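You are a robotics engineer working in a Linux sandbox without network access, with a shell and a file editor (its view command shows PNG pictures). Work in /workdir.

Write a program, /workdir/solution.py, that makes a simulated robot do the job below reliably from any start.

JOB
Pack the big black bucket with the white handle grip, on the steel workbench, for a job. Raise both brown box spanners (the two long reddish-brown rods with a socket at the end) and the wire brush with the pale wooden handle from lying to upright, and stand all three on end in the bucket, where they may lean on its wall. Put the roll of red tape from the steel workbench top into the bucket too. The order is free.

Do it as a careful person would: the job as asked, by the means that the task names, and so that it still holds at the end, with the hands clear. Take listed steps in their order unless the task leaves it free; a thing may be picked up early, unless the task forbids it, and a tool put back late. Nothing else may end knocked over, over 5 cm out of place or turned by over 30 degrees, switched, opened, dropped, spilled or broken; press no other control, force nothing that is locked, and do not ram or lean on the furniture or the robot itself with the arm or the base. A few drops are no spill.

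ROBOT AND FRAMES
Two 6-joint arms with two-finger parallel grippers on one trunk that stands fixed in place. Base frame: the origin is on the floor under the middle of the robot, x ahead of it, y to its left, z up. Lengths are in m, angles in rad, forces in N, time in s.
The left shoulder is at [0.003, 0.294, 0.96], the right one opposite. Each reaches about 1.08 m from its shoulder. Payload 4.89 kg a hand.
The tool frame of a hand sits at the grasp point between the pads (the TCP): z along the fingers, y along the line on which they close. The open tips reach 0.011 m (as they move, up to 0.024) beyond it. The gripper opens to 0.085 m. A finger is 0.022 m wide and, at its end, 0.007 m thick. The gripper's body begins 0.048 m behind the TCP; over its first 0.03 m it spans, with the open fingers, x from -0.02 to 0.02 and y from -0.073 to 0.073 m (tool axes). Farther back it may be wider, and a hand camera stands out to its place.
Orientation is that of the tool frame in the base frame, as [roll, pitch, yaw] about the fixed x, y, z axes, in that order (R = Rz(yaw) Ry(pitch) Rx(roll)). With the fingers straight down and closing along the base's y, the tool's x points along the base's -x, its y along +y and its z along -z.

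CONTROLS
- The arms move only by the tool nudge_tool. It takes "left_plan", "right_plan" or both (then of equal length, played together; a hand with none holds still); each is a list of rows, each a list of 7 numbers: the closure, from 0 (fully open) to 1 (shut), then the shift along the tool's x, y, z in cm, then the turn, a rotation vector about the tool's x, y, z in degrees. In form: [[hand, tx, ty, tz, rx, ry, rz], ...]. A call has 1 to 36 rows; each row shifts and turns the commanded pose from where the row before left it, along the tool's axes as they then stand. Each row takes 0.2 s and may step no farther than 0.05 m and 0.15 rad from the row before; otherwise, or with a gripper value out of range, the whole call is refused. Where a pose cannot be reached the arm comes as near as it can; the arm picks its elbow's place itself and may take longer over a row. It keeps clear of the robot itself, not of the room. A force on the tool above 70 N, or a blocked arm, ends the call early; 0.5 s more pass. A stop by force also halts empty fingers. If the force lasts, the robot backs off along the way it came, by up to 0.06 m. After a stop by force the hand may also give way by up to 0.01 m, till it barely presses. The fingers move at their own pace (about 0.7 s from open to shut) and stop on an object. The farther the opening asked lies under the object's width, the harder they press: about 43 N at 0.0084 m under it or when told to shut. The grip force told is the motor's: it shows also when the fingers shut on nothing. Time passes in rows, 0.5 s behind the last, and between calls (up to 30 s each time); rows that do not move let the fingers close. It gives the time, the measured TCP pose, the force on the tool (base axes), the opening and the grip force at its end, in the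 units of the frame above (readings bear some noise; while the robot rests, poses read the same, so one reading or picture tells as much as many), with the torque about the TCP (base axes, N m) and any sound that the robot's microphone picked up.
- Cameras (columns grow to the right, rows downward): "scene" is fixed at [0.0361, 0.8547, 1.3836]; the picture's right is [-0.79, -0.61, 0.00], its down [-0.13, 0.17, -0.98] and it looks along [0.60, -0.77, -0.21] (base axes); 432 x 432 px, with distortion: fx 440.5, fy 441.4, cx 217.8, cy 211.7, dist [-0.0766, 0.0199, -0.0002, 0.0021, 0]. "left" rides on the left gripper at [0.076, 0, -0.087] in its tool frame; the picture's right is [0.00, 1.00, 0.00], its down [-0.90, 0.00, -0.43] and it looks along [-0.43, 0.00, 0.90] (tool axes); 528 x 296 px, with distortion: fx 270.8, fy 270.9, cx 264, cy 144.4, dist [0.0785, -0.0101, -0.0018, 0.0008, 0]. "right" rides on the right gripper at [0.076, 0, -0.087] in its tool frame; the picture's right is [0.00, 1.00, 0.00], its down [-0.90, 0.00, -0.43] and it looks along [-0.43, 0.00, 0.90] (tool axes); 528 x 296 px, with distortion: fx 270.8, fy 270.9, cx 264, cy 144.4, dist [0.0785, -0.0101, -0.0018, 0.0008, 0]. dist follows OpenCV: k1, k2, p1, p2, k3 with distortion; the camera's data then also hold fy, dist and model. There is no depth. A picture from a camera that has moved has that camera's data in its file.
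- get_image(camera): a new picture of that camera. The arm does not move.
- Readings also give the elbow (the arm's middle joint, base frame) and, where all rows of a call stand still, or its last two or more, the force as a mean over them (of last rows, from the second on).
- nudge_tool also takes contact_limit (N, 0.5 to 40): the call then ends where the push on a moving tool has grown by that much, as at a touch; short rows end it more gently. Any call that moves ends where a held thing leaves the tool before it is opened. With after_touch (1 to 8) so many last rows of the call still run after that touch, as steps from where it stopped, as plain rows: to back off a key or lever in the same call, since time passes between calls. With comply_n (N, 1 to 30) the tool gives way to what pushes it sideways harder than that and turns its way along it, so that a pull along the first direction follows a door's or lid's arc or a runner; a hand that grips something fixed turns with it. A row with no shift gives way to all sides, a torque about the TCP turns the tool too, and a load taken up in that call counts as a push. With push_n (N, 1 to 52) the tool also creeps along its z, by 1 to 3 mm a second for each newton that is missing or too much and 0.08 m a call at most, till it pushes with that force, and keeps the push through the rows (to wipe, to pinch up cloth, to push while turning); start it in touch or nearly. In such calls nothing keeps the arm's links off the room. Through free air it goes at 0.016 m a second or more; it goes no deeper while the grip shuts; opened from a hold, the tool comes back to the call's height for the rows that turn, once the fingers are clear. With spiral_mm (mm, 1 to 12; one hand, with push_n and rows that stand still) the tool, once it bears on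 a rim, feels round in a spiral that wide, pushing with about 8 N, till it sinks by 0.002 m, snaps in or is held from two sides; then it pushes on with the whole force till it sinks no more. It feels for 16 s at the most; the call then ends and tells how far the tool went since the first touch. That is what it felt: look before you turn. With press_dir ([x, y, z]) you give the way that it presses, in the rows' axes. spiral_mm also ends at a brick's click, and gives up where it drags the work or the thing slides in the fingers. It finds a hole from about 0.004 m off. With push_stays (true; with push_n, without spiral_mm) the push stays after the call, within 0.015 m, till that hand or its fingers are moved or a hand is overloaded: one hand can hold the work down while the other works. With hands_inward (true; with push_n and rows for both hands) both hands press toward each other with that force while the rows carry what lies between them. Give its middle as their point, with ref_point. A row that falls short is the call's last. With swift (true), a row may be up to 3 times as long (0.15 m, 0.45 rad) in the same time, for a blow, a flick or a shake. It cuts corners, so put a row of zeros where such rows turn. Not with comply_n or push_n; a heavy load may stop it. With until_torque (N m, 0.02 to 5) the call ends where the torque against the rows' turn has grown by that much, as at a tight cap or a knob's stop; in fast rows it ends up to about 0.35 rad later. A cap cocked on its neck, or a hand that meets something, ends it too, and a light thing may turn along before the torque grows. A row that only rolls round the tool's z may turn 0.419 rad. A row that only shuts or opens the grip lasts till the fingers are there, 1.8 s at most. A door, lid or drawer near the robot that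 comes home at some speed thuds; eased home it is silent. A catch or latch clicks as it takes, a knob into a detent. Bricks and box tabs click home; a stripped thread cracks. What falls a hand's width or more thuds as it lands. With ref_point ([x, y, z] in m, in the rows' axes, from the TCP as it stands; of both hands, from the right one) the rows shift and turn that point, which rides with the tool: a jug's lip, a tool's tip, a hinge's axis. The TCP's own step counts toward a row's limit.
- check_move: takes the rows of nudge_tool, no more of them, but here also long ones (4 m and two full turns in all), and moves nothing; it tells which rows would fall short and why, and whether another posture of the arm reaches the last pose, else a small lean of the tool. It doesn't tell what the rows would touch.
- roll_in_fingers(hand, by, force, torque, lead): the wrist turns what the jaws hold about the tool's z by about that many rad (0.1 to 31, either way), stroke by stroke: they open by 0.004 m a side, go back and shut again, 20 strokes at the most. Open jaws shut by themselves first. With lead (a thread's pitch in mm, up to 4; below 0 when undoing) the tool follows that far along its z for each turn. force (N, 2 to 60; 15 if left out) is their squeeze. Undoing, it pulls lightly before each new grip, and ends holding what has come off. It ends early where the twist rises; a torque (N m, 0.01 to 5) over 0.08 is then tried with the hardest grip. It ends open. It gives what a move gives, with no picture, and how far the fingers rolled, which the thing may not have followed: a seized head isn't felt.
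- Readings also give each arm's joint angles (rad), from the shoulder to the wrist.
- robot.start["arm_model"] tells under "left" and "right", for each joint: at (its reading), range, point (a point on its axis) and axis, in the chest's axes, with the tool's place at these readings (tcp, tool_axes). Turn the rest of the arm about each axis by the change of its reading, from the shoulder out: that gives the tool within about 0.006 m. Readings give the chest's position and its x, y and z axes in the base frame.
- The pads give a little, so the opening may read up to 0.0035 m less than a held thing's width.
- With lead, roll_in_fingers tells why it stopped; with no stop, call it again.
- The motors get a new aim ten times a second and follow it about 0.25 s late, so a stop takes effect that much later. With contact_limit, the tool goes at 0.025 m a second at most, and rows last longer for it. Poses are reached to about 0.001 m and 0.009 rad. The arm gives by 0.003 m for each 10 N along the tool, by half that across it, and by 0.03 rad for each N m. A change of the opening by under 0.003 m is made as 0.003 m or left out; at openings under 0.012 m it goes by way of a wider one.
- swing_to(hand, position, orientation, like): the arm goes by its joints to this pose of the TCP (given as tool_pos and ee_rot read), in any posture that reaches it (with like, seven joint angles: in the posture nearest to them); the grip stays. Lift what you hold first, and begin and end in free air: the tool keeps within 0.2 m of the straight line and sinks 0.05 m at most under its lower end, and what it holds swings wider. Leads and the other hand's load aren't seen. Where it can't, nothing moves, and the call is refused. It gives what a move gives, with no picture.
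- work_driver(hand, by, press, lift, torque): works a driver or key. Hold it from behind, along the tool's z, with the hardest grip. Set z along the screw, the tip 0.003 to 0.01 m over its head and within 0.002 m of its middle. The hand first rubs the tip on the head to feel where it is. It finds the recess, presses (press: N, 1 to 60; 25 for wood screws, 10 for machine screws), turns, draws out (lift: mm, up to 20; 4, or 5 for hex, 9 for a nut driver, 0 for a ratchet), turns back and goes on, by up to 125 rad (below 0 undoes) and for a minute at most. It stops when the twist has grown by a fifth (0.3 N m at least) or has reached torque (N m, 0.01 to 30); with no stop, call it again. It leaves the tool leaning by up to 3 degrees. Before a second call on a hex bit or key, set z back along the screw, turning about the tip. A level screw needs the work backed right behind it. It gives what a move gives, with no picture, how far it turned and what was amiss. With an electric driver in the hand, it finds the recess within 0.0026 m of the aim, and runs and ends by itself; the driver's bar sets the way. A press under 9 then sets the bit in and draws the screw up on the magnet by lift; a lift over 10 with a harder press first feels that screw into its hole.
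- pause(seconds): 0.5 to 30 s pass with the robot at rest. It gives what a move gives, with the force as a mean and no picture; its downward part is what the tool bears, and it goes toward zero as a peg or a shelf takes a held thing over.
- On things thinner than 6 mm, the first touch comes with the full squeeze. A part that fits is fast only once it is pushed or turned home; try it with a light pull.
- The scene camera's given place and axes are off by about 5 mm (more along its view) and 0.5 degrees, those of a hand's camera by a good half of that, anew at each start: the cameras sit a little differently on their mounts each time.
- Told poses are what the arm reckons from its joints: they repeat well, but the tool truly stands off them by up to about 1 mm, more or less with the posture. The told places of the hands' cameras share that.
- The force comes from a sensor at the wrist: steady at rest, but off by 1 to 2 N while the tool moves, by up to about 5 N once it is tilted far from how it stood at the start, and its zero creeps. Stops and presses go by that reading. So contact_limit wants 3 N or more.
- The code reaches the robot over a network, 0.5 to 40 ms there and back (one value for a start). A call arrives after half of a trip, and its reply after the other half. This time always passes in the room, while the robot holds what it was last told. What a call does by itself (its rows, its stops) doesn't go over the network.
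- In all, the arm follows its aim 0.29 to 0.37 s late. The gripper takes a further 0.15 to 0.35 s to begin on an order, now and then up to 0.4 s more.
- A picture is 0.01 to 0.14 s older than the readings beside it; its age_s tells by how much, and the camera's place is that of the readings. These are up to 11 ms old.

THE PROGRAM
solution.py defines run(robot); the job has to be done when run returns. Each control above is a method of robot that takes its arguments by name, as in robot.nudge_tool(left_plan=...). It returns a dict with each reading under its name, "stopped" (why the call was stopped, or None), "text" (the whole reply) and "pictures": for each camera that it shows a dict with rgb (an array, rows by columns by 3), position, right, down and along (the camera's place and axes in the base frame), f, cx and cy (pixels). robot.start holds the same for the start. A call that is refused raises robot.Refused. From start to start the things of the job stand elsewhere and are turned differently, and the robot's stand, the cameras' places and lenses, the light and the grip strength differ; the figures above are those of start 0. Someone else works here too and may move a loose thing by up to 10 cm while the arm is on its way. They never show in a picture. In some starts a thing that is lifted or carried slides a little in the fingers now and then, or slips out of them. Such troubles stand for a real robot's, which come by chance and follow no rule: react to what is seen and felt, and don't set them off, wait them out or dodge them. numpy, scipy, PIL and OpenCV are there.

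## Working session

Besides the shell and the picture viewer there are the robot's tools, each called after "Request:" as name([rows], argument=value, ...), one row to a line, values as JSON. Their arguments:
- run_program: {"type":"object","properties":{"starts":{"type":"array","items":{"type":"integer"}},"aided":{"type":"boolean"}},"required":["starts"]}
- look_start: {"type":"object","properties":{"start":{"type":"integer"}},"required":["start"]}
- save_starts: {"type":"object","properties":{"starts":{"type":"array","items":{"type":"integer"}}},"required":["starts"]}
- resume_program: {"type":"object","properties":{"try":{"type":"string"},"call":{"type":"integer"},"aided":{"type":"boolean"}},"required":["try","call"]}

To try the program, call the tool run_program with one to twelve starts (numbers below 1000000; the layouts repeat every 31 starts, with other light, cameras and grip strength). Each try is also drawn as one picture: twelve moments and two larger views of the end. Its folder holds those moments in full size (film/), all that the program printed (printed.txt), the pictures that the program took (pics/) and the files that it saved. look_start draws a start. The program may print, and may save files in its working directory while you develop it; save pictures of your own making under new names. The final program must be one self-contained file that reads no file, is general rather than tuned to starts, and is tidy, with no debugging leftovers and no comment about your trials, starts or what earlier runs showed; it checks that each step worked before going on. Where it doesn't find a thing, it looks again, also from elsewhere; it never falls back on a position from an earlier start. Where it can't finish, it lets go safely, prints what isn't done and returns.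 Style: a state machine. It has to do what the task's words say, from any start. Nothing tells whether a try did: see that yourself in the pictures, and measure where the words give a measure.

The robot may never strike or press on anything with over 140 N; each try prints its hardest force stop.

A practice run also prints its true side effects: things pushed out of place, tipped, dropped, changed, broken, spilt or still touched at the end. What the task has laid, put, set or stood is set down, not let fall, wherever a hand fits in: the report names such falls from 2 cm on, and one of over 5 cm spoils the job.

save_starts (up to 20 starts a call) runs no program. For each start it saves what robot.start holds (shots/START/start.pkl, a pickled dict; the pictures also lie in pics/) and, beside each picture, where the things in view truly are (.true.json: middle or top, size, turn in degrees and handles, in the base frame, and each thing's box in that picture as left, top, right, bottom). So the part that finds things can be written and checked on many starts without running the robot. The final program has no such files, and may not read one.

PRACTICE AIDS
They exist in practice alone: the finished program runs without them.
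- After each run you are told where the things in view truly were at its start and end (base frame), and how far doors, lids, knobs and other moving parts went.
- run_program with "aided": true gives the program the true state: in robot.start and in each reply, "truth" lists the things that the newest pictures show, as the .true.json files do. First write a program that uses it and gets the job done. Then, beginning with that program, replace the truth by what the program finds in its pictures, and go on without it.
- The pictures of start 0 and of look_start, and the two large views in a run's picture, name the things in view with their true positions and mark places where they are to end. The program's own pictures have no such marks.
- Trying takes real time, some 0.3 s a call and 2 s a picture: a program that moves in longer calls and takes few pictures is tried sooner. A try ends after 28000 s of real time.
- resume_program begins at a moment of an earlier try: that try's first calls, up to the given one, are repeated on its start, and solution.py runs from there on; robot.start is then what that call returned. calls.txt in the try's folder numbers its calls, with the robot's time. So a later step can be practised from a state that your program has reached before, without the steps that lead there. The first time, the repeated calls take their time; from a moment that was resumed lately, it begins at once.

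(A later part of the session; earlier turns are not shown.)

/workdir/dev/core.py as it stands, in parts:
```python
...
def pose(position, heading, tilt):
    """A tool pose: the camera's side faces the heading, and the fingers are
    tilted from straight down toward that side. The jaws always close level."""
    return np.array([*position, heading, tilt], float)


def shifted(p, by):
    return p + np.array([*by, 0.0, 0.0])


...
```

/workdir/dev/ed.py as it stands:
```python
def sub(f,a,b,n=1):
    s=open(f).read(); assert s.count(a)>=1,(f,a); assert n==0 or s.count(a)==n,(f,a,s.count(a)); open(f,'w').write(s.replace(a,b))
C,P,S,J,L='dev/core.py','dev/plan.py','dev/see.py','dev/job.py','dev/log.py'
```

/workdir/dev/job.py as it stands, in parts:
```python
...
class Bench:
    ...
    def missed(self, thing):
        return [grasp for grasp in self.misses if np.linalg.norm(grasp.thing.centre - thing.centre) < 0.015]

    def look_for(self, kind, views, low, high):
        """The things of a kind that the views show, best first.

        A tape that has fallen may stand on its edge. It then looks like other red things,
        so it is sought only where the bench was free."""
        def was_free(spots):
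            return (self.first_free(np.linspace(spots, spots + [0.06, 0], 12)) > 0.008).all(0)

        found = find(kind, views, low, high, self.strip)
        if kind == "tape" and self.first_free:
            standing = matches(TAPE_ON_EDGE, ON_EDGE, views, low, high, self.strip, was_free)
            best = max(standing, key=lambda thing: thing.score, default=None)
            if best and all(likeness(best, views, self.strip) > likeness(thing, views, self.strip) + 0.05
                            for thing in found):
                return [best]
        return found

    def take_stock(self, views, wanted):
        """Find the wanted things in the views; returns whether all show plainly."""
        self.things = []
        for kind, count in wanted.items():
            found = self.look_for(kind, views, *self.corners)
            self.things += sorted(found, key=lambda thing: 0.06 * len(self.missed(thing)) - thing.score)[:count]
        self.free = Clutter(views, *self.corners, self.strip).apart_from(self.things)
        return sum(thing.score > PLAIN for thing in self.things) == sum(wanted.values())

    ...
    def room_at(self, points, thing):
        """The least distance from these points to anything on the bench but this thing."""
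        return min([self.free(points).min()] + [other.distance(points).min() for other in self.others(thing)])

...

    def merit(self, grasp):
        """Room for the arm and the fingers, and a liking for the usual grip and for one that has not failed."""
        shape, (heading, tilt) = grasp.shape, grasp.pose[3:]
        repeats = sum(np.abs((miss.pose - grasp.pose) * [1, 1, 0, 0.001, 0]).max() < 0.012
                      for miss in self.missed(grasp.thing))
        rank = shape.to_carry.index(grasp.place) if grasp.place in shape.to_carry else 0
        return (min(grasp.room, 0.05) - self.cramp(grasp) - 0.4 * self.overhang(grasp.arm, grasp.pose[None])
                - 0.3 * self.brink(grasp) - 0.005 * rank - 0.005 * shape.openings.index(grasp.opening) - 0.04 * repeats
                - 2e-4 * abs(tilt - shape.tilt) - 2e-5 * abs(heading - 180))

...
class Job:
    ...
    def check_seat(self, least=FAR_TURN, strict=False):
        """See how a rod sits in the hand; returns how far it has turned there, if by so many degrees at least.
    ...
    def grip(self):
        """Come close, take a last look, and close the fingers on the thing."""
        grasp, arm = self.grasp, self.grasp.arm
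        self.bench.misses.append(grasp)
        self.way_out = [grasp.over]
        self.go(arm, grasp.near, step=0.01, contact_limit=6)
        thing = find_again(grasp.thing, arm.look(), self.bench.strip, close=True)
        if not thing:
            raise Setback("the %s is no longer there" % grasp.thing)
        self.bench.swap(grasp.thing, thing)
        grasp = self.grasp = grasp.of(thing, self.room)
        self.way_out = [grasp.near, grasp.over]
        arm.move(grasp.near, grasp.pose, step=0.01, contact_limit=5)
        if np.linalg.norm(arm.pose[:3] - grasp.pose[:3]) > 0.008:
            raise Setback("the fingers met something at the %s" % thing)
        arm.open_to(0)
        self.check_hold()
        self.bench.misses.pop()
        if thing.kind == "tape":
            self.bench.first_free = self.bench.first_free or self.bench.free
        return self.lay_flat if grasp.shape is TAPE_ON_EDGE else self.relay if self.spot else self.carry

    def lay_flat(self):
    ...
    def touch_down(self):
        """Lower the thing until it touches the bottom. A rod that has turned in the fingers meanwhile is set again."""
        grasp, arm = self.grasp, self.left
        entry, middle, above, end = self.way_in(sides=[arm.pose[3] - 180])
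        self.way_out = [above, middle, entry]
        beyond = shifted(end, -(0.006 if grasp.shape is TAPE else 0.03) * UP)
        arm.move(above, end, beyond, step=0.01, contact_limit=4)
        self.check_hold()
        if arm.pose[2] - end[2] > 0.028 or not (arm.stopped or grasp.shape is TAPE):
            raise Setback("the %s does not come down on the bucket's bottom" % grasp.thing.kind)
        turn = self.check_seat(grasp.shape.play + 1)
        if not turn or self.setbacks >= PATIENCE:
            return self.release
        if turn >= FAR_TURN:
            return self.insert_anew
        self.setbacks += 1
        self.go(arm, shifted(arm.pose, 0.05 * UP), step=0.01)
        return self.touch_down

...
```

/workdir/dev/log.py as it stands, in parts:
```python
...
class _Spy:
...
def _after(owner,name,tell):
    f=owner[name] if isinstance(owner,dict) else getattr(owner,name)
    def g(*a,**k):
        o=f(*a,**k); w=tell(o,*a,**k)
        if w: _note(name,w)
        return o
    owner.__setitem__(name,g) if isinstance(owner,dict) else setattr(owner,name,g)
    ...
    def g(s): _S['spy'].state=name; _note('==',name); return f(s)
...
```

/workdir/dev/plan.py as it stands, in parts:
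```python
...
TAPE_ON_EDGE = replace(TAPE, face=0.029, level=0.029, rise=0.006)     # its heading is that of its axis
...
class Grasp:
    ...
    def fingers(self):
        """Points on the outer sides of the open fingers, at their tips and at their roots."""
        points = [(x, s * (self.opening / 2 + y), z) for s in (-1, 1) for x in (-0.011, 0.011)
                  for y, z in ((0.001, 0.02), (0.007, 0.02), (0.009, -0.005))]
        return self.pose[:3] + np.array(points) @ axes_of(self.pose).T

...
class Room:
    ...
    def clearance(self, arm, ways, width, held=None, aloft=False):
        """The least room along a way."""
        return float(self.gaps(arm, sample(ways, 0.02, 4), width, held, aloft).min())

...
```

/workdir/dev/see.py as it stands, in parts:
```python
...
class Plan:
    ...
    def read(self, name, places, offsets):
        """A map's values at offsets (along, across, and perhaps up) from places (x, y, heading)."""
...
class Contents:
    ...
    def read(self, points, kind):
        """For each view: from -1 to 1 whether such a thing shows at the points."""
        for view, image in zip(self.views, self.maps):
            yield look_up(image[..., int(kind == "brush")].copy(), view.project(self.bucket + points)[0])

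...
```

```bash
cd /workdir && cat dev/core.py && cat dev/build.sh && cat dev/log.py
```

```text
"""Pack the bucket: lay the roll of tape in it, and stand both box spanners and the wire brush in it.

Things are found with the hand cameras, looked at again just before they are gripped, set down by touch
and checked in the bucket afterwards. Lengths are in m and angles in degrees, in the base frame."""

from collections import Counter
from dataclasses import dataclass, replace
from itertools import product

import cv2
import numpy as np
from scipy.spatial.transform import Rotation

UP = np.array([0.0, 0.0, 1.0])

# The bench and the things, in m.
BENCH = 0.85
FLOOR = BENCH + 0.004          # the bucket's inner bottom
RIM = BENCH + 0.265
CLUTTER = BENCH + 0.14         # loose things on the bench are no higher
FLOOR_RADIUS = 0.100
RIM_RADIUS = 0.126             # inside the rim
OPENING = 0.085


# Geometry and the arms.

def flat(heading):
    """The level unit vector at a heading (degrees)."""
    a = np.radians(heading)
    return np.stack([np.cos(a), np.sin(a), np.zeros_like(a)], -1)


def heading_of(v):
    return float(np.degrees(np.arctan2(v[1], v[0])) % 360)


def pose(position, heading, tilt):
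    """A tool pose: the camera's side faces the heading, and the fingers are
    tilted from straight down toward that side. The jaws always close level."""
    return np.array([*position, heading, tilt], float)


def shifted(p, by):
    return p + np.array([*by, 0.0, 0.0])


def axes_of(poses):
    """The tool's x, y, z as columns, for one pose or many."""
    side, t = flat(poses[..., 3]), np.radians(poses[..., 4:5])
    x = np.cos(t) * side + np.sin(t) * UP
    z = np.sin(t) * side - np.cos(t) * UP
    return np.stack([x, np.cross(z, x), z], -1)


def sample(ways, step=0.04, turn=6.5):
    """Poses along a way, no farther apart than step (m) and turn (degrees)."""
    out = [ways[0]]
    for a, b in zip(ways[:-1], ways[1:]):
        d = b - a
        n = int(np.ceil(max(np.linalg.norm(d[:3]) / step, np.linalg.norm(d[3:]) / turn, 1)))
        out += [a + d * (i + 1) / n for i in range(n)]
    return np.array(out)


def segment_distance(points, a, b):
    t = np.clip((points - a) @ (b - a) / ((b - a) @ (b - a)), 0, 1)
    return np.linalg.norm(points - a - t[..., None] * (b - a), axis=-1)


def bucket_distance(points, centre):
    """How far points are from the bucket's wall, rim and handle."""
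    rz = np.stack([np.linalg.norm(points[..., :2] - centre[:2], axis=-1), points[..., 2]], -1)
    wall = segment_distance(rz, np.array([FLOOR_RADIUS + 0.002, BENCH]),
                            np.array([RIM_RADIUS + 0.002, RIM - 0.002])) - 0.002
    lip = np.linalg.norm(rz - [0.143, RIM - 0.017], axis=-1) - 0.016
    return np.minimum(wall, lip)


def hand_spheres(width):
    """Spheres (x, y, z, radius in the tool frame) that cover the hand."""
    tip = 0.024 - 0.013 * (width / OPENING) ** 2.5
    spheres = [(0, 0, -0.07, 0.028), (0.083, 0, -0.098, 0.024), (-0.04, 0, -0.102, 0.026)]
    spheres += [(0, 0, z, 0.04) for z in (-0.12, -0.15, -0.18, -0.21, -0.242, -0.262)]
    for s in (-1, 1):
        spheres += [(x, s * (width / 2 + 0.005), tip - 0.005, 0.006) for x in (-0.006, 0.006)]
        spheres += [(0, s * (width / 2 + 0.005), tip - 0.025, 0.012),
                    (0, s * (width / 2 + 0.016), tip - 0.052, 0.018),
                    (0, s * 0.054, -0.072, 0.02)]
    return np.array(spheres)


class Arm:
    """One arm: its geometry, its readings and its moves."""

    def __init__(self, robot, name):
        self.robot, self.name, self.reading = robot, name, robot.start
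        model = robot.start["arm_model"][name]
        points, axes = np.array(model["point"]), np.array(model["axis"])
        self.base = points[0] + robot.start["chest position"]
        across = (points - points[0]) @ axes[1]
        in_plane = points - across[:, None] * axes[1]
        self.upper = np.linalg.norm(in_plane[3] - in_plane[1])
        self.fore = np.linalg.norm(in_plane[4] - in_plane[3])
        self.fore_offset, self.wrist_offset = across[4], across[5]
        self.wrist_link = abs((points[6] - points[5]) @ axes[5])
        self.hand_length = (model["tcp"] - points[5]) @ np.array(model["tool_axes"][2])
        self.closure, self.stopped = 0.0, None
        self.pose = pose(self.position, heading_of(self.axes[:, 0]), 0)

    @property
    def position(self):
        return np.array(self.reading[self.name + "_tool_pos"])

    @property
    def axes(self):
        return Rotation.from_euler("xyz", self.reading[self.name + "_ee_rot"]).as_matrix()

    @property
    def width(self):
        return self.reading[self.name + "_gripper_width"]

    def body(self, poses, width):
        """Spheres that cover hand, wrist and forearm at these poses, and how far within reach each pose is."""
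        frames, tcp = axes_of(poses), poses[:, :3]
        z = frames[..., 2]
        wrist = tcp - self.hand_length * z
        out = wrist - self.base
        span = np.maximum(np.linalg.norm(out[:, :2], axis=1), 0.2)
        swing = np.degrees(np.arctan2(out[:, 1], out[:, 0]) - np.arcsin(self.wrist_offset / span))
        ahead, left = flat(swing), flat(swing + 90)
        link = np.cross(z, left)
        bend = np.linalg.norm(link, axis=1, keepdims=True)
        link /= np.maximum(bend, 1e-6)
        corner = wrist - self.wrist_link * link
        end = corner + (self.fore_offset - self.wrist_offset) * left
        r, h = ((end - self.base) * ahead).sum(1), end[:, 2] - self.base[2]
        reach = np.hypot(r, h)
        cosine = (self.upper ** 2 + reach ** 2 - self.fore ** 2) / (2 * self.upper * reach)
        lift = (np.arctan2(h, r) + np.arccos(np.clip(cosine, -1, 1)))[:, None]
        elbow = self.base + self.fore_offset * left + self.upper * (np.cos(lift) * ahead + np.sin(lift) * UP)
        roll = np.arctan2((frames[..., 1] * link).sum(1), -(frames[..., 0] * link).sum(1))
        slack = np.min([self.upper + self.fore - 0.01 - reach, reach - 0.3,
                        0.1 * (2.85 - np.abs(roll)), 0.1 * (bend[:, 0] - 0.3)], 0)
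        hand = hand_spheres(width)
        links = [wrist + (corner - wrist) * t for t in (0.33, 0.67, 1)]
        links += [corner + (end - corner) * t for t in np.linspace(0.2, 1.16, 6)]
        links += [end + (elbow - end) * t for t in np.linspace(0.06, 1, 14)]
        centres = np.concatenate([tcp[:, None] + hand[:, :3] @ frames.transpose(0, 2, 1), np.stack(links, 1)], 1)
        return centres, np.r_[hand[:, 3], np.full(len(links), 0.041)], slack

    def within_reach(self, p):
        """The pose, drawn in toward the arm's base as far as is needed to reach it with ease."""
        inward = 0.01 * flat(heading_of(self.base - p[:3]))
        options = np.array([shifted(p, steps * inward) for steps in range(30)])
        return options[np.argmax(self.body(options, 0)[2] > 0.008)]

    def play(self, rows, **options):
        """Run rows, in as many calls as they need; returns why they were stopped, if so."""
        for i in range(0, len(rows), 36):
            plan = [[float(v) for v in row] for row in rows[i:i + 36]]
            self.reading = self.robot.nudge_tool(**{self.name + "_plan": plan}, **options)
            if self.reading["stopped"]:
                return self.reading["stopped"]
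        return None

    def move(self, *ways, step=0.04, turn=6.5, **options):
        """Follow the ways; returns whether the last one was reached."""
        poses = sample([self.pose, *ways], step, turn)[1:]
        position, frame, rows = self.position, self.axes, []
        for p, goal in zip(poses, axes_of(poses)):
            spin = Rotation.from_matrix(frame.T @ goal).as_rotvec(degrees=True)
            rows.append([self.closure, *(100 * frame.T @ (p[:3] - position)), *spin])
            position, frame = p[:3], goal
        self.stopped = self.play(rows, **options)
        x = self.axes[:, 0]
        heading = heading_of(np.cross(self.axes[:, 1], -UP))
        nearest = poses[np.argmin(np.linalg.norm(poses[:, :3] - self.position, axis=1))]
        heading += 360 * round((nearest[3] - heading) / 360)
        self.pose = pose(self.position, heading, np.degrees(np.arctan2(x[2], x @ flat(heading))))
        miss = self.pose - ways[-1]
        return not self.stopped and np.linalg.norm(miss[:3]) < 0.006 and np.abs(miss[3:]).max() < 3

    def rest(self):
        self.play([[self.closure, 0, 0, 0, 0, 0, 0]])

    def open_to(self, width):
        self.closure = float(np.clip(1 - width / OPENING, 0, 1))
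        self.rest()

    def look(self):
        picture = self.robot.get_image(camera=self.name)["pictures"][self.name]
        return View(picture, self.position, self.axes, self.width)
cd /workdir; cat dev/core.py dev/plan.py dev/see.py dev/job.py > solution.py; [ "$1" = final ] || cat dev/log.py >> solution.py; python3 -m py_compile solution.py

import pickle as _pk, traceback as _tb
np.set_printoptions(suppress=True, precision=4, linewidth=200)
_K={'box spanner':'spanner','wire brush':'brush','insulating tape':'tape','bucket':'bucket'}
import builtins as _bi
_LOG=[]; _S={}
def print(*a): _LOG.append(' '.join(str(x) for x in a))
def _note(*w): print('[%d %.0fs]'%(_S['spy'].n,_S['spy'].t),*w)
_LIE={TAPE_ON_EDGE:' EDGE',BRUSH_ON_BACK:' BACK',BRUSH_ON_SIDE:' SIDE'}
def _t(t): return t and '%s%s (%.3f %.3f) %.0f s%.2f'%(t.kind,_LIE.get(t.shape,''),*t.centre[:2],t.heading,t.score)
class _Spy:
    def __init__(s,r): s._r=r; s.n=0; s.t=0; s.truth=[]; s.shots=[]; s.last=r.start; s.known={}; s.reads=[]; s.state=''
    def __getattr__(s,k):
        v=getattr(s._r,k)
        if k in('start','Refused') or not callable(v): return v
        def f(**kw):
            o=v(**kw); s.n+=1; s.t=o.get('time',s.t)
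            if 'time' in o:
                s.last=o; s.reads.append(dict({q:w for q,w in o.items() if q not in('pictures','text','truth')},n=s.n,state=s.state))
            if o.get('stopped'):
                a='left' if 'left_plan' in kw else 'right'
                print('   !! call' if 'contact_limit' not in kw else '   .. touch',s.n,o['stopped'][:60],o[a+'_tool_pos'],o[a+'_wrist_force'])
            snd=[l for l in o.get('text','').split('\n') if 'sound' in l or 'heard' in l or 'thud' in l]
            if snd: print('   ~~ call',s.n,snd)
            if k=='get_image':
                s.truth=[t for t in o.get('truth') or [] if t['name'] in _K]
                c=kw['camera']
                if c!='scene': s.shots.append(dict(n=s.n,cam=c,pic=o['pictures'][c],pos=np.array(s.last[c+'_tool_pos']),axes=Rotation.from_euler('xyz',s.last[c+'_ee_rot']).as_matrix(),width=s.last[c+'_gripper_width'],truth=s.truth,state=s.state))
                for t in s.truth:
                    key=(tuple(t['centre']),t['yaw'],t['tilt'])
                    old=s.known.setdefault(t['name'],[])
                    if not any(np.abs(np.array(key[0])-o_[0]).max()<0.003 and abs(key[2]-o_[2])<2 for o_ in old):
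                        old.append(key); print('      T',s.n,_K[t['name']],t['centre'],'yaw',t['yaw'],'tilt',t['tilt'],t['foot_top_z'])
            return o
        return f
def _after(owner,name,tell):
    f=owner[name] if isinstance(owner,dict) else getattr(owner,name)
    def g(*a,**k):
        o=f(*a,**k); w=tell(o,*a,**k)
        if w: _note(name,w)
        return o
    owner.__setitem__(name,g) if isinstance(owner,dict) else setattr(owner,name,g)
def _state(name):
    f=getattr(Job,name)
    def g(s): _S['spy'].state=name; _note('==',name); return f(s)
    setattr(Job,name,g)
for _n in 'locate_bucket inspect survey search choose approach grip lay_flat relay carry insert touch_down insert_anew release recover let_go finish'.split(): _state(_n)
_G=globals()
_after(_G,'find_bucket',lambda o,*a:'%s %.2f'%(o[0][:2],o[1]))
_after(_G,'find_again',lambda o,t,*a,**k:'%s %s %s'%('close' if k.get('close') else 'over',_t(o),o and np.round(1000*(o.centre-t.centre)[:2])))
_after(Bench,'look_for',lambda o,*a,**k:str([_t(t) for t in o]))
_after(_G,'sit_in_hand',lambda o,v,g:'%.0f fit %.2f %s'%(o[1]-g.pose[4],o[2],np.round(1000*(o[0]-g.centre))))
_after(Contents,'tape',lambda o,*a:'%s %.2f'%(np.round(o[0],3).tolist(),o[1]))
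_after(Contents,'rod',lambda o,s,sh:'%s %s %.2f'%(sh.kind,np.round(o[0],3).tolist(),o[1]))
_after(Job,'plan',lambda o,s,t:'%s %s %s place %s open %s room %.3f fingers %.3f -> %s'%(s.grasp.arm.name,_t(t),np.round(s.grasp.pose,3),s.grasp.place,s.grasp.opening,s.grasp.room,s.bench.finger_room(s.grasp),_t(s.spot)) if o else 'NONE for '+_t(t))
_after(Job,'way_in',lambda o,s,**k:'%s room %.3f'%(np.round(o[-1],3),s.room.clearance(s.left,o[1:],.07 if s.grasp.shape is TAPE else s.grasp.opening)))
_after(Arm,'open_to',lambda o,s,w:w==0 and 'width %.4f at %s'%(s.width,np.round(s.pose,3)))
def run(robot):
    _S['spy']=spy=_Spy(robot); j=Job(spy)
    if robot.start['time']>1:
        _init=Bench.__init__
        def init(b,room): _init(b,room); b.first_free=lambda p:b.front+0.3-p[...,0]
        Bench.__init__=init
        for a in(j.left,j.right):
            x=a.axes[:,0]; h=heading_of(np.cross(a.axes[:,1],-UP)); a.pose=pose(a.position,h,np.degrees(np.arctan2(x[2],x@flat(h))))
    try: j.run()
    except Exception: _tb.print_exc(); print(_tb.format_exc())
    _pk.dump(spy.shots,open('shots.pkl','wb'))
    _pk.dump(spy.reads,open('reads.pkl','wb'))
    open('log.txt','w').write('\n'.join(_LOG)+'\n')
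    _bi.print('packed',sum(j.packed.values()),'setbacks',j.setbacks,'toppled',j.toppled,'CRASH' if any('Traceback' in l for l in _LOG) else '')
```

```bash
cd /workdir && cat dev/see.py
```

```text
# Seeing.

def ramp(values, low, high):
    return np.clip((values - low) / (high - low), 0, 1)


def grid(xs, ys, z):
    return np.stack(np.meshgrid(xs, ys, [z], indexing="ij"), -1)[:, :, 0]


def look_up(image, pixels):
    """An image's values at a 2-D array of pixels (column, row), however long that is."""
    pixels = pixels.astype(np.float32)
    return np.vstack([cv2.remap(image, pixels[i:i + 20000], None, cv2.INTER_LINEAR)
                      for i in range(0, len(pixels), 20000)])


class View:
    """A hand camera's picture, in which points of the room can be looked up."""

    def __init__(self, picture, position, axes, width):
        self.picture, self.position, self.axes = picture, position, axes
        self.rgb = np.asarray(picture["rgb"], np.float32)
        self.free = np.ones(self.rgb.shape[:2], np.float32)     # not hidden by the fingers
        tip = 0.026 - 0.013 * (width / OPENING) ** 2.5
        for side in (-1, 1):
            pad = product((-0.013, 0.013), (-0.003, 0.014), (tip, -0.04))
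            link = product((-0.02, 0.02), (-0.004, 0.04), (tip - 0.04, -0.06))
            for part in (pad, link):
                box = np.array([(x, side * (width / 2 + y), z) for x, y, z in part])
                corners = self.project(position + box @ axes.T)[0]
                cv2.fillConvexPoly(self.free, cv2.convexHull(corners.astype(np.int32)), 0)

    def project(self, points):
        p = self.picture
        d = points - p["position"]
        depth = np.maximum(d @ p["along"], 1e-3)
        x, y = d @ p["right"] / depth, d @ p["down"] / depth
        r2 = np.minimum(x * x + y * y, 3)
        k1, k2, p1, p2, k3 = p.get("dist", np.zeros(5))
        scale = 1 + r2 * (k1 + r2 * (k2 + r2 * k3))
        u = p["cx"] + p["f"] * (x * scale + 2 * p1 * x * y + p2 * (r2 + 2 * x * x))
        v = p["cy"] + p.get("fy", p["f"]) * (y * scale + p1 * (r2 + 2 * y * y) + 2 * p2 * x * y)
        return np.clip(np.stack([u, v], -1), -5000, 5000).astype(np.float32), depth > 0.01

    def colours(self, points):
        """The logarithm of the colour at a 2-D array of points, and where it is seen."""
        pixels, ahead = self.project(points)
        rgb = cv2.remap(self.rgb, pixels, None, cv2.INTER_LINEAR, borderMode=cv2.BORDER_REPLICATE)
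        return np.log(rgb + 6), ahead & (cv2.remap(self.free, pixels, None, cv2.INTER_LINEAR) > 0.99)

    def bench_colour(self, strip):
        """The usual colour at these points of the bench."""
        colour, seen = self.colours(strip[None])
        colour = colour[seen] if seen.sum() > 50 else np.log(self.rgb + 6).reshape(-1, 3)
        grey = colour[:, 1:2]
        return np.median(colour - grey, 0) + np.median(grey)


def evidence(colour, seen):
    """How much the colours of a plan, taken against the bench's, look like each material.

    The bench shines, so lightness counts against what lies close around."""
    r, g, b = np.moveaxis(colour.astype(np.float32), -1, 0)
    red, warm, yellow = r - g, r - b, g - b
    plain = ramp(yellow, 0.55, 0.4)
    levels = (128 + 200 * np.clip(g, -0.2, 0.2) * seen).astype(np.uint8)
    light = g - (cv2.medianBlur(levels, 81).astype(np.float32) - 128) / 200
    wood = ramp(light, 0.2, 0.38) * ramp(warm, 0.0, 0.1) * ramp(red, 0.32, 0.22) * plain
    rough = [cv2.GaussianBlur(np.abs(slope), (0, 0), 1.5) for slope in np.gradient(g)]
    return dict(tape=ramp(red, 0.27, 0.48),
                shaft=ramp(red, 0.1, 0.24),
                brown=ramp(warm, 0.12, 0.26) * plain,
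                wood=wood,
                wire=np.maximum(ramp(np.minimum(*rough), 0.035, 0.075), ramp(light, 0.08, 0.18) - wood))


def patch(material, weight, along, across, sides=(-1, 1)):
    """Template points that fill bands beside a rod's axis."""
    u = np.linspace(*along, max(3, int(abs(along[1] - along[0]) / 0.008)))
    v = np.linspace(*across, 4)
    return material, weight, np.array([(a, s * b) for a in u for b in v for s in sides])


def ring(material, weight, inner, outer):
    points = [r * flat(a)[:2] for r in np.linspace(inner, outer, 5) for a in np.arange(0.0, 360, 10)]
    return material, weight, np.array(points)


def both_ends(material, weight, along, across):
    return [patch(material, weight / 2, (s * along[0], s * along[1]), across) for s in (-1, 1)]


# Where the materials of a thing are (+) and are not (-), for each way that it may lie.
BRUSH_ENDS = [*both_ends("wood", 0.25, (0.117, 0.131), (0.001, 0.006)),
              *both_ends("wood", -0.35, (0.135, 0.154), (0.001, 0.007))]
TEMPLATES = [
    (TAPE, [ring("tape", 1, 0.018, 0.029), ring("tape", -0.5, 0.004, 0.015), ring("tape", -0.6, 0.031, 0.041)]),
    (SPANNER, [patch("shaft", 0.6, (-0.106, 0.106), (0.001, 0.009)),
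               patch("shaft", -0.4, (-0.106, 0.106), (0.012, 0.022)),
               *both_ends("brown", -0.3, (0.07, 0.106), (0.0115, 0.015)),
               *both_ends("brown", 0.15, (0.114, 0.154), (0.002, 0.009)),
               *both_ends("brown", 0.25, (0.114, 0.154), (0.0105, 0.0135)),
               *both_ends("brown", -0.25, (0.158, 0.172), (0.002, 0.012)),
               *both_ends("brown", -0.15, (0.114, 0.154), (0.018, 0.027))]),
    (BRUSH, [patch("wood", 0.3, (-0.115, -0.006), (0.002, 0.009)),
             patch("wood", -0.45, (-0.125, -0.006), (0.012, 0.022)),
             patch("wood", 0.2, (0.006, 0.115), (0.002, 0.008)),
             patch("wire", -0.3, (0.02, 0.115), (0.001, 0.006)),
             patch("wood", 0.25, (0.006, 0.115), (0.0095, 0.014)),
             patch("wood", -0.45, (0.006, 0.125), (0.0165, 0.028)), *BRUSH_ENDS]),
    (BRUSH_ON_BACK, [patch("wood", 0.45, (-0.128, 0.008), (0.002, 0.009)),
                     patch("wood", -0.45, (-0.125, -0.006), (0.012, 0.022)),
                     patch("wood", 0.1, (-0.131, -0.117), (0.001, 0.006)),
                     patch("wood", -0.2, (-0.154, -0.135), (0.001, 0.007)),
                     patch("wire", -0.2, (-0.1, 0.002), (0.001, 0.004)),
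                     patch("wire", 0.35, (0.018, 0.12), (0.001, 0.009)),
                     patch("wood", 0.1, (0.006, 0.115), (0.0115, 0.014)),
                     patch("wood", -0.3, (0.006, 0.125), (0.02, 0.03))]),
    *[(BRUSH_ON_SIDE, [patch("wood", 0.5, (-0.115, 0.115), (0.001, 0.0055)),
                       patch("wood", -0.4, (-0.125, -0.006), (0.0085, 0.015)),
                       patch("wood", -0.3, (0.006, 0.125), (0.009, 0.018), (-side,)),
                       patch("wire", 0.25, (0.018, 0.12), (0.011, 0.028), (side,)),
                       patch("wood", -0.15, (0.018, 0.12), (0.009, 0.015), (side,)), *BRUSH_ENDS]) for side in (-1, 1)],
]
ON_EDGE = [("tape", 0.76, np.array([(side, *(0.029 * flat(a)[:2]))
                                    for side in (-0.0095, 0.0095) for a in np.arange(0.0, 360, 9)])),
           patch("shaft", -1, (-0.004, 0.004), (0.046, 0.058))]
FAINT, PLAIN = 0.45, 0.56       # the scores from which a fit is worth a closer look, and leaves no doubt


class Plan:
    """Views laid together on a level plane over a piece of the bench."""

    CELL = 0.0015

    def __init__(self, views, low, high, height, strip):
        self.low = np.array(low[:2])
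        points = grid(np.arange(low[0], high[0], self.CELL), np.arange(low[1], high[1], self.CELL), BENCH + height)
        self.eyes = np.array([view.picture["position"] for view in views]) - [*self.low, BENCH + height]
        self.maps, total = {}, 1e-6
        for view in views:
            colour, seen = view.colours(points)
            rays = view.picture["position"] - points
            weight = seen * (rays[..., 2] / np.linalg.norm(rays, axis=-1)) ** 8
            total = total + weight
            for name, value in evidence(colour - view.bench_colour(strip), seen).items():
                self.maps[name] = self.maps.get(name, 0) + weight * value
        self.maps = {name: (value / total).astype(np.float32) for name, value in self.maps.items()}
        self.maps["hidden"] = (total < 1e-5).astype(np.float32)

    def read(self, name, places, offsets):
        """A map's values at offsets (along, across, and perhaps up) from places (x, y, heading)."""
        c, s = np.cos(np.radians(places[:, 2:])), np.sin(np.radians(places[:, 2:]))
        x = places[:, 0:1] + c * offsets[:, 0] - s * offsets[:, 1] - self.low[0]
        y = places[:, 1:2] + s * offsets[:, 0] + c * offsets[:, 1] - self.low[1]
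        if offsets.shape[1] == 3:
            eye = self.eyes[np.linalg.norm(self.eyes[:, :2] - [x.mean(), y.mean()], axis=1).argmin()]
            x, y = (e + (v - e) * eye[2] / (eye[2] - offsets[:, 2]) for v, e in zip((x, y), eye))
        return look_up(self.maps[name], np.stack([y, x], -1) / self.CELL)

    def score(self, parts, places, every=1):
        return sum(weight * self.read(name, places, points[::every]).mean(1) for name, weight, points in parts)

    def polish(self, parts, place, along=True):
        """The best fit near a place, and its score. What is out of sight counts as if it fitted well."""
        hidden = [("hidden", 0.8 * weight, points) for _, weight, points in parts if weight > 0]
        steps = np.array(list(product((-2, -1, 0, 1, 2) if along else (0,), (-1, 0, 1), (-1, 0, 1))), float)
        for size in (0.004, 0.004, 0.003, 0.002, 0.002, 0.001, 0.001, 0.0005):
            places = place + size * np.c_[steps[:, :2] @ flat(place[2] + np.array([0, 90]))[:, :2], 400 * steps[:, 2]]
            place = places[(self.score(parts + hidden, places) - 0.5 * size * np.abs(steps).sum(1)).argmax()]
        seen = 1 - self.score(hidden, place[None])[0] / 0.8
        return place, float(self.score(parts, place[None])[0] / max(seen, 0.6 if along else 0.2))


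def matches(shape, parts, views, low, high, strip, allowed=lambda spots: True):
    """Up to three fits of one template with their middles at allowed spots between two corners."""
    margin = shape.length / 2 + 0.045
    plan = Plan(views, np.array(low[:2]) - margin, np.array(high[:2]) + margin, shape.face, strip)
    size = 41 if shape is TAPE else 7
    cells = np.argwhere(cv2.blur(plan.maps[parts[0][0]], (size, size))[::4, ::4] > 0.3)
    spots = plan.low + 4 * plan.CELL * cells
    spots = spots[((spots > low[:2]) & (spots < high[:2])).all(1) & allowed(spots)]
    headings = np.arange(0.0, 1 if shape is TAPE else 360 if shape.kind == "brush" else 180, 4)
    places = np.array([(*spot, heading) for spot in spots for heading in headings])
    scores = plan.score(parts, places, every=3) if len(places) else np.zeros(1)
    found = []
    while scores.max() > 0.7 * FAINT and len(found) < 3:
        place, score = plan.polish(parts, places[scores.argmax()])
        reach = flat(place[2])[:2] * (shape.length * 0.85 + 0.01)
        turned = np.abs((places[:, 2] - place[2] + 90) % 180 - 90)
        scores[scores.argmax()] = 0
        scores[(segment_distance(places[:, :2], place[:2] - reach, place[:2] + reach) < 0.02) & (turned < 14)] = 0
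        if score > FAINT and allowed(place[:2]):
            found.append(Thing(shape, place, 0.0 if shape is TAPE else place[2] % 360, score, parts))
    return found


def find(kind, views, low, high, strip):
    """The things of this kind that the views show, whole or in part, between two corners; best first."""
    found = [thing for shape, parts in TEMPLATES if shape.kind == kind
             for thing in matches(shape, parts, views, low, high, strip)]
    kept = []
    for thing in sorted(found, key=lambda t: -t.score):
        if all((other.distance(thing.line()) < 0.002).mean() < 0.4 for other in kept):
            kept.append(thing)
    return kept


def find_again(thing, view, strip, close):
    """The thing as the view shows it, or None if it no longer lies about where it was.

    A close view shows too little of a rod to tell its place lengthwise, only whether it has gone far that way."""
    plan = Plan([view], thing.centre - 0.28, thing.centre + 0.28, thing.shape.face, strip)
    whole = not close or thing.kind == "tape"
    place, score = plan.polish(thing.template, np.array([*thing.centre[:2], thing.heading]), along=whole)
    if not whole and any(plan.polish(thing.template, place + shift * flat(place[2]), along=False)[1] > score + 0.12
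                         for shift in np.linspace(-0.1, 0.1, 14)):
        return None
    again = Thing(thing.shape, place, 0.0 if thing.shape is TAPE else place[2], score, thing.template)
    return again if score > 0.38 and np.linalg.norm(again.centre - thing.centre) < (0.012 if close else 0.025) else None


def likeness(tape, views, strip):
    """How well the tape's red sides, as it lies or stands, cover the red about it in the steepest view."""
    view = min(views, key=lambda view: np.linalg.norm((view.picture["position"] - tape.centre)[:2]))
    axis, across = UP if tape.shape is TAPE else flat(tape.heading), flat(tape.heading + 90)
    face = TAPE.level * axis * np.sign((view.picture["position"] - tape.centre) @ axis)
    circle = flat(np.arange(0.0, 360, 10)) @ [across, np.cross(axis, across), axis]
    drawn = np.zeros_like(view.free)
    roll, hole = np.r_[TAPE.radius * circle + face, TAPE.radius * circle - face], 0.017 * circle + face
    for points, value in ((roll, 1), (hole, 0)):
        corners = np.round(view.project(tape.centre + points)[0]).astype(np.int32)
        cv2.fillConvexPoly(drawn, cv2.convexHull(corners), value)
    span = np.arange(-0.055, 0.055, Plan.CELL)
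    points = tape.centre + grid(span, span, 0)
    colour, seen = view.colours(points)
    red = evidence(colour - view.bench_colour(strip), seen)["tape"]
    drawn = cv2.remap(drawn, view.project(points)[0], None, cv2.INTER_LINEAR)
    return np.minimum(red, drawn)[seen].sum() / (np.maximum(red, drawn)[seen].sum() + 1)


def sit_in_hand(view, grasp):
    """A held rod's middle and slant in the tool frame, and how well they fit.

    The rod runs up the middle of the picture, and its width in each row tells how far off it is there."""
    def peaks(image, noise):
        smooth = np.atleast_3d(cv2.GaussianBlur(image, (0, 0), sigmaX=0.6, sigmaY=2.0))
        slope = np.abs(np.gradient(smooth, axis=1)).max(-1)
        return (slope / (cv2.dilate(slope, np.ones((1, 9))) + noise)) ** 2

    def edges_at(columns, halves):
        """An edge with more of the shaft beyond it is only a gleam."""
        v = np.broadcast_to(rows, halves.shape).astype(np.float32)
        return sum(weight * cv2.remap(image, (columns + s * (halves + beyond)).astype(np.float32), v, cv2.INTER_LINEAR)
                   for s in (-1, 1) for image, beyond, weight in ((edges, 0, 0.5), (shaft, 3.5, -0.4)))

    rgb, picture, shape = view.rgb, view.picture, grasp.shape
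    hue = (rgb[..., 0] - rgb[..., 1 if shape is SPANNER else 2]) / (rgb.mean(-1) + 25)
    edges, shaft = peaks(rgb, 4) + peaks(hue, 0.03), ramp(cv2.blur(hue, (3, 5)), 0.22, 0.34) * (shape is SPANNER)
    camera = (picture["position"] - view.position) @ view.axes
    ahead, down = picture["along"] @ view.axes, picture["down"] @ view.axes
    rays = ahead + np.linspace(-0.5, 0.5, 56)[:, None] * down
    column, rows = view.project(picture["position"] + rays @ view.axes.T)[0].T
    scale = view.project(picture["position"] + (rays + [0, 0.1, 0]) @ view.axes.T)[0][:, 0] - column

    halves = np.repeat(np.arange(10, 42, 0.5)[:, None], len(rows), 1)
    lines = [column + np.linspace(near * 0.7 + skew, near, len(rows))
             for near in np.arange(-12, 12.1) for skew in np.arange(-6, 6.1)]
    column = max(lines, key=lambda line: cv2.blur(edges_at(line, halves), (7, 1)).max(0).sum())

    seats = product(np.arange(-60, 61.0), np.arange(-0.008, 0.0161, 0.002), np.arange(-0.024, 0.0241, 0.006))
    turns, sinks, slides = np.array(list(seats)).T
    slants = grasp.pose[4] + turns
    forward = np.stack([np.cos(np.radians(slants)), 0 * slants, np.sin(np.radians(slants))], -1)
    normal = np.cross(forward, [0, 1, 0])
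    sign = -1 if grasp.back else 1
    centres = (shape.rise + sinks)[:, None] * normal + (slides - sign * grasp.place)[:, None] * forward
    lift = {BRUSH: 0.004, BRUSH_ON_BACK: 0.004}.get(shape, 0.0)
    depth = (((centres - camera) * normal).sum(1) - lift)[:, None] / np.maximum(normal @ rays.T, 0.05)
    along = sign * (((camera - centres) * forward).sum(1)[:, None] + depth * (forward @ rays.T))
    half = 0.975 * np.interp(along, *shape.outline) * scale / 0.1 / np.maximum(depth, 0.02)
    fit = (edges_at(column, half) * (np.abs(along) < shape.length / 2)).mean(1)
    best = (fit - 6 * np.abs(sinks) - 1.0 * np.abs(slides) - 0.001 * np.abs(turns)).argmax()
    return centres[best], slants[best] + (3.5 if shape is BRUSH else 2.0), float(fit[best])


def find_bucket(view, around, reach):
    """The middle of the bucket's rim near a place, and how plain the rim is there.

    The rim is the first edge met going out from the smooth inside: its inner edge on the
    camera's side and its outer edge on the far side."""
    cell = 0.0015
    span = np.arange(-reach - 0.16, reach + 0.16, cell)
    colour, seen = view.colours(grid(around[0] + span, around[1] + span, RIM - 0.002))
    seen = cv2.erode(seen.astype(np.uint8), np.ones((7, 7))).astype(np.float32)
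    colour = cv2.GaussianBlur(np.log(np.exp(colour) + 15), (0, 0), 1.0)
    slope_x, slope_y = (g * seen[..., None] for g in np.gradient(colour, axis=(0, 1)))
    light = colour.mean(-1)
    dark = ramp(light, np.percentile(light, 60), np.percentile(light, 60) - 0.6) * seen
    rays = flat(np.arange(0.0, 360, 3))[:, :2]

    def at(image, offsets, radius):
        cells = ((offsets[:, None] + radius[..., None] * rays - span[0]) / cell).astype(np.float32)
        return cv2.remap(image.astype(np.float32), cells[..., 1], cells[..., 0], cv2.INTER_LINEAR)

    def edge(offsets, radius):
        outward = at(slope_x, offsets, radius) * rays[:, :1] + at(slope_y, offsets, radius) * rays[:, 1:]
        return np.tanh(np.abs(outward).max(-1) / 0.09)

    def score(offsets, scale):
        to_camera = view.picture["position"][:2] - around[:2] - offsets
        near = ramp(to_camera @ rays.T, 0.0, 0.08)
        radius = scale * (0.137 - 0.006 * near)
        within = np.maximum(edge(offsets, radius - 0.0055), edge(offsets, radius - 0.01))
        inside = at(dark, offsets, 0.4 * radius) + at(dark, offsets, 0.8 * radius)
        return (edge(offsets, radius) - 0.6 * within - 0.3 * edge(offsets, 0.8 * radius) + 0.1 * inside).mean(1)

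    best = (0.0, np.zeros(2))
    for size, step, scales in ((reach, 0.004, (1,)), (0.01, 0.0007, (0.98, 0.99, 1, 1.01, 1.02))):
        steps = np.arange(-size, size + 1e-6, step)
        offsets = best[1] + grid(steps, steps, 0)[..., :2].reshape(-1, 2)
        scores = np.max([score(offsets, scale) for scale in scales], 0)
        best = (float(scores.max()), offsets[scores.argmax()])
    return np.array([*(around[:2] + best[1]), 0.0]), best[0]


class Contents:
    """Finds things in the bucket, one after the other, as narrow warm or light patches in views from above."""

    def __init__(self, views, bucket):
        def narrow(image):
            levels = np.clip(128 + 50 * (image - np.median(image)), 0, 255).astype(np.uint8)
            return (levels - cv2.medianBlur(levels, 51).astype(np.float32)) / 50

        self.views, self.bucket, self.maps = views, bucket, []
        for view in views:
            r, g, b = np.moveaxis(np.log(cv2.GaussianBlur(view.rgb, (0, 0), 1.2) + 10), -1, 0)
            warm, light = ramp(narrow(r - b), 0.08, 0.24), ramp(narrow(g), 0.2, 0.55)
            self.maps.append(2 * np.dstack([np.maximum(warm, ramp(light, 0.5, 1)), light]) - 1)

    def read(self, points, kind):
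        """For each view: from -1 to 1 whether such a thing shows at the points."""
        for view, image in zip(self.views, self.maps):
            yield look_up(image[..., int(kind == "brush")].copy(), view.project(self.bucket + points)[0])

    def claim(self, points, radius):
        """What has been explained speaks neither for nor against another thing."""
        for view, image in zip(self.views, self.maps):
            for point in self.bucket + points:
                size = radius * view.picture["f"] / np.linalg.norm(point - view.picture["position"])
                cv2.circle(image, tuple(int(round(v)) for v in view.project(point)[0]), int(size + 3), (0, 0), -1)

    @staticmethod
    def disc(radius, step, z):
        points = grid(np.arange(-radius, radius, step), np.arange(-radius, radius, step), z).reshape(-1, 3)
        return points[np.linalg.norm(points[:, :2], axis=1) < radius]

    def tape(self):
        """The tape's middle, and the score of that fit."""
        spots, circle = self.disc(0.078, 0.003, FLOOR + TAPE.face), flat(np.arange(0.0, 360, 15))
        scores = sum(weight * values.mean(1) / len(self.views)
                     for radius, weight in ((0.023, 0.5), (0.008, -0.25), (0.04, -0.25))
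                     for values in self.read(spots[:, None] + radius * circle, "tape"))
        self.claim(spots[[scores.argmax()]], TAPE.radius)
        return spots[scores.argmax()], float(scores.max())

    def rod(self, shape):
        """The foot and top of the rod that explains the most, and how well its top shows.

        The depths of the bucket are dim and count for less."""
        shares = np.linspace(0.02, 0.97, 14)

        def lines(ends):
            feet, out = ends[:, :2], ends[:, 2:] - ends[:, :2]
            rise = np.sqrt(np.maximum(shape.length ** 2 - (out ** 2).sum(1), 0))
            points = np.c_[feet, np.full(len(feet), FLOOR)][:, None] + shares[:, None] * np.c_[out, rise][:, None]
            wall = np.interp(points[..., 2], [FLOOR, RIM, RIM + 0.01], [FLOOR_RADIUS - 0.005, RIM_RADIUS, 1])
            return points[(np.linalg.norm(points[..., :2], axis=-1) < wall).all(1)]

        def rate(points):
            gain, around = 0, 0.006 * flat(137.0 * np.arange(len(shares)))
            for view, values in zip(self.views, self.read(points + around, shape.kind)):
                ends = view.project(self.bucket + points[:, [0, -1]])[0]
                spans = np.linalg.norm(ends[:, 1] - ends[:, 0], axis=-1) + 30
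                gain = gain + spans * np.maximum(values, -shares).mean(1)
            return gain

        feet, tops = self.disc(0.092, 0.011, 0)[:, :2], self.disc(0.145, 0.009, 0)[:, :2]
        points = lines(np.c_[np.repeat(feet, len(tops), 0), np.tile(tops, (len(feet), 1))])
        for step in (0.004, 0.002):
            line = points[rate(points).argmax()]
            points = lines(line[[0, -1], :2].ravel() + step * np.array(list(product((-2, -1, 0, 1, 2), repeat=4))))
        line = points[rate(points).argmax()]
        top = line[-4:, None] + (0.005 if shape is BRUSH else 0.009) * flat(np.arange(0.0, 360, 45))
        score = np.mean([np.maximum(values, 0).mean() for values in self.read(top, shape.kind)])
        self.claim(np.linspace(line[0], line[-1], 30), 0.02)
        return (line[0], line[0] + (line[-1] - line[0]) / shares[-1]), float(score)


class Clutter:
    """How far each spot of the bench is from anything that does not look like bare bench."""

    CELL = 0.003

    def __init__(self, views, low, high, strip):
        self.low = np.array(low[:2])
        self.points = grid(np.arange(low[0], high[0], self.CELL), np.arange(low[1], high[1], self.CELL), BENCH)
        self.bare, self.shade = np.zeros((2, *self.points.shape[:2]), bool)
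        steepest = np.zeros(self.points.shape[:2])
        for view in views:
            colour, seen = view.colours(self.points)
            colour = cv2.GaussianBlur(colour - view.bench_colour(strip), (0, 0), 1.0)
            slope = np.hypot(*np.gradient(colour, axis=(0, 1))).max(-1)
            grey, light = np.ptp(colour, axis=-1) < 0.25, colour[..., 1]
            rays = view.picture["position"] - self.points
            steep = cv2.erode(seen.astype(np.uint8), np.ones((7, 7))) * rays[..., 2] / np.linalg.norm(rays, axis=-1)
            self.bare = np.where(steep > steepest, grey & (slope < 0.085) & (np.abs(light) < 0.6), self.bare)
            self.shade = np.where(steep > steepest, grey & (light < 0.1) & (light > -1.0), self.shade)
            steepest = np.maximum(steep, steepest)
        self.bare |= self.points[..., 0] < strip[:, 0].min()

    def apart_from(self, things):
        """A function that tells the free distance at points, as if these things and their shadows were not there."""
        bare = self.bare.copy()
        for thing in things:
            bare |= thing.distance(self.points) < np.where(self.shade, 0.055, 0.022)
        free = cv2.distanceTransform(np.pad(bare, 1).astype(np.uint8), cv2.DIST_L2, 3) * self.CELL

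        def distance(points):
            cells = np.round((points[..., :2] - self.low) / self.CELL).astype(int) + 1
            cells = np.clip(cells, 0, np.array(free.shape) - 1)
            return free[cells[..., 0], cells[..., 1]]
        return distance
```

```bash
cd /workdir && for f in core plan see job; do cp dev/$f.py dev/v2/${f}_v7.py; done && python3 - <<'EOF'
exec(open('dev/ed.py').read())
sub(J,'''        turn = self.check_seat(grasp.shape.play + 1)
''','''        turn = grasp.thing.kind == "brush" and self.check_seat(grasp.shape.play + 3)
''')
sub(J,'''"""Lower the thing until it touches the bottom. A rod that has turned in the fingers meanwhile is set again."""''',
'''"""Lower the thing until it touches the bottom, and set the brush again if it has turned in the fingers.

        A spanner is too dark to be made out down there."""''')
sub(J,'''    def look_for(self, kind, views, low, high):''','''    def trust(self, thing):
        """How plainly a thing shows, less for each grasp at it that has come to nothing."""
        return thing.score - 0.06 * len(self.missed(thing))

    def look_for(self, kind, views, low, high):''')
sub(J,'''            found = self.look_for(kind, views, *self.corners)
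            self.things += sorted(found, key=lambda thing: 0.06 * len(self.missed(thing)) - thing.score)[:count]
''','''            found = [thing for thing in self.look_for(kind, views, *self.corners) if self.trust(thing) > 0.3]
            self.things += sorted(found, key=self.trust, reverse=True)[:count]
''')
sub(J,'''    def merit(self, grasp):''','''    def draw_in(self, grasp):
        """Let the way up from a grasp near the bench's edge lead inward, as far as there is room for that."""
        line = grasp.thing.line()
        for shift in np.arange(min(self.front + 0.09 - line[:, 0].min(), 0.06), 0.01, -0.015):
            by = np.array([shift, 0.0, 0.0])
            ways = [shifted(grasp.near, 0.8 * by), shifted(grasp.lifted, by), shifted(grasp.over, by)]
            if (self.room_at(np.linspace(line, line + by, 5), grasp.thing) > grasp.shape.radius + 0.015
                    and self.room.clearance(grasp.arm, ways, grasp.arm.width, grasp) > 0.025):
                grasp.near, grasp.lifted, grasp.over = ways
                return

    def merit(self, grasp):''')
sub(J,'''        return self.lay_flat if grasp.shape is TAPE_ON_EDGE else self.relay if self.spot else self.carry
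''','''        if grasp.shape is TAPE_ON_EDGE:
            return self.lay_flat
        self.bench.draw_in(grasp)
        self.way_out = [grasp.near, grasp.over]
        return self.relay if self.spot else self.carry
''')
sub(L,'''_after(Arm,'open_to',''','''_after(Bench,'draw_in',lambda o,b,g:'edge %.3f shift %.3f'%(g.thing.line()[:,0].min()-b.front,g.lifted[0]-g.pose[0]))
_after(Arm,'open_to',''')
EOF
sh dev/build.sh; awk 'length>120' dev/core.py dev/plan.py dev/see.py dev/job.py; grep -n "slip\|Setback\|T " runs/026_start128/log.txt | head -30; ls runs | tail -12
```

```text
2:      T 2 spanner [0.713, -0.443, 0.865] yaw -118.0 tilt 0 [0.849, 0.881]
3:      T 2 bucket [0.66, 0.41, 0.982] yaw -90.0 tilt 0 [0.85, 1.115]
4:      T 2 spanner [0.76, -0.035, 0.865] yaw -90.0 tilt 0 [0.849, 0.881]
5:      T 2 brush [0.602, -0.002, 0.87] yaw -101.0 tilt 0 [0.85, 0.89]
6:      T 2 tape [0.691, 0.129, 0.859] yaw 79.0 tilt 0 [0.85, 0.869]
25:      T 30 tape [0.684, 0.039, 0.859] yaw 81.0 tilt 0 [0.85, 0.869]
42:      T 47 tape [0.637, 0.387, 0.863] yaw -19.0 tilt 0 [0.854, 0.873]
58:      T 67 spanner [0.67, -0.381, 0.949] yaw -90.0 tilt 2 [0.932, 0.967]
61:      T 72 spanner [0.67, -0.382, 0.865] yaw -90.0 tilt 0 [0.849, 0.881]
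72:Setback: stopped in row 9 (left hand): the held thing left the tool; the commanded pose is now the measured one
75:      T 87 spanner [0.71, -0.362, 0.865] yaw -90.0 tilt 144 [0.842, 0.887]
94:Setback: stopped in row 6 (left hand): the held thing left the tool; the commanded pose is now the measured one
97:      T 113 spanner [0.7, -0.355, 0.865] yaw -90.0 tilt 144 [0.842, 0.887]
115:      T 133 spanner [0.672, -0.325, 1.054] yaw -90.0 tilt 144 [1.031, 1.077]
119:      T 135 spanner [0.637, 0.398, 1.339] yaw 126.0 tilt 93 [1.183, 1.495]
122:      T 137 spanner [0.681, 0.377, 1.141] yaw 120.0 tilt 95 [0.985, 1.298]
127:      T 139 spanner [0.703, 0.338, 1.008] yaw 119.0 tilt 100 [0.852, 1.164]
131:      T 144 spanner [0.707, 0.335, 1.007] yaw 122.0 tilt 102 [0.852, 1.162]
149:Setback: stopped in row 4 (right hand): the held thing left the tool; the commanded pose is now the measured one
152:      T 167 spanner [0.754, -0.036, 0.865] yaw -90.0 tilt 36 [0.842, 0.887]
164:      T 181 spanner [0.7, 0.006, 0.947] yaw -95.0 tilt 36 [0.918, 0.976]
167:      T 186 spanner [0.7, 0.007, 0.865] yaw -95.0 tilt 36 [0.842, 0.887]
176:      T 196 spanner [0.671, 0.028, 1.056] yaw -95.0 tilt 36 [1.032, 1.079]
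180:      T 199 spanner [0.633, 0.419, 1.344] yaw 87.0 tilt 87 [1.188, 1.5]
183:      T 201 spanner [0.662, 0.441, 1.143] yaw 87.0 tilt 84 [0.987, 1.3]
188:      T 203 spanner [0.663, 0.486, 1.008] yaw 90.0 tilt 78 [0.852, 1.163]
192:      T 208 spanner [0.663, 0.495, 1.006] yaw 90.0 tilt 75 [0.852, 1.16]
210:Setback: stopped in row 4 (right hand): the held thing left the tool; the commanded pose is now the measured one
214:      T 231 brush [0.358, 0.127, 0.018] yaw -17.0 tilt 178 [-0.005, 0.041]
235:Setback: stopped in row 16 (right hand): the force on the tool changed by as much as was asked; the commanded pose now lies on the row's line, as far along as the tool got
025_start221
025_start222
025_start223
025_start224
026_start105
026_start123
026_start128
026_start130
026_start205
026_start207
026_start216
026_start220
```

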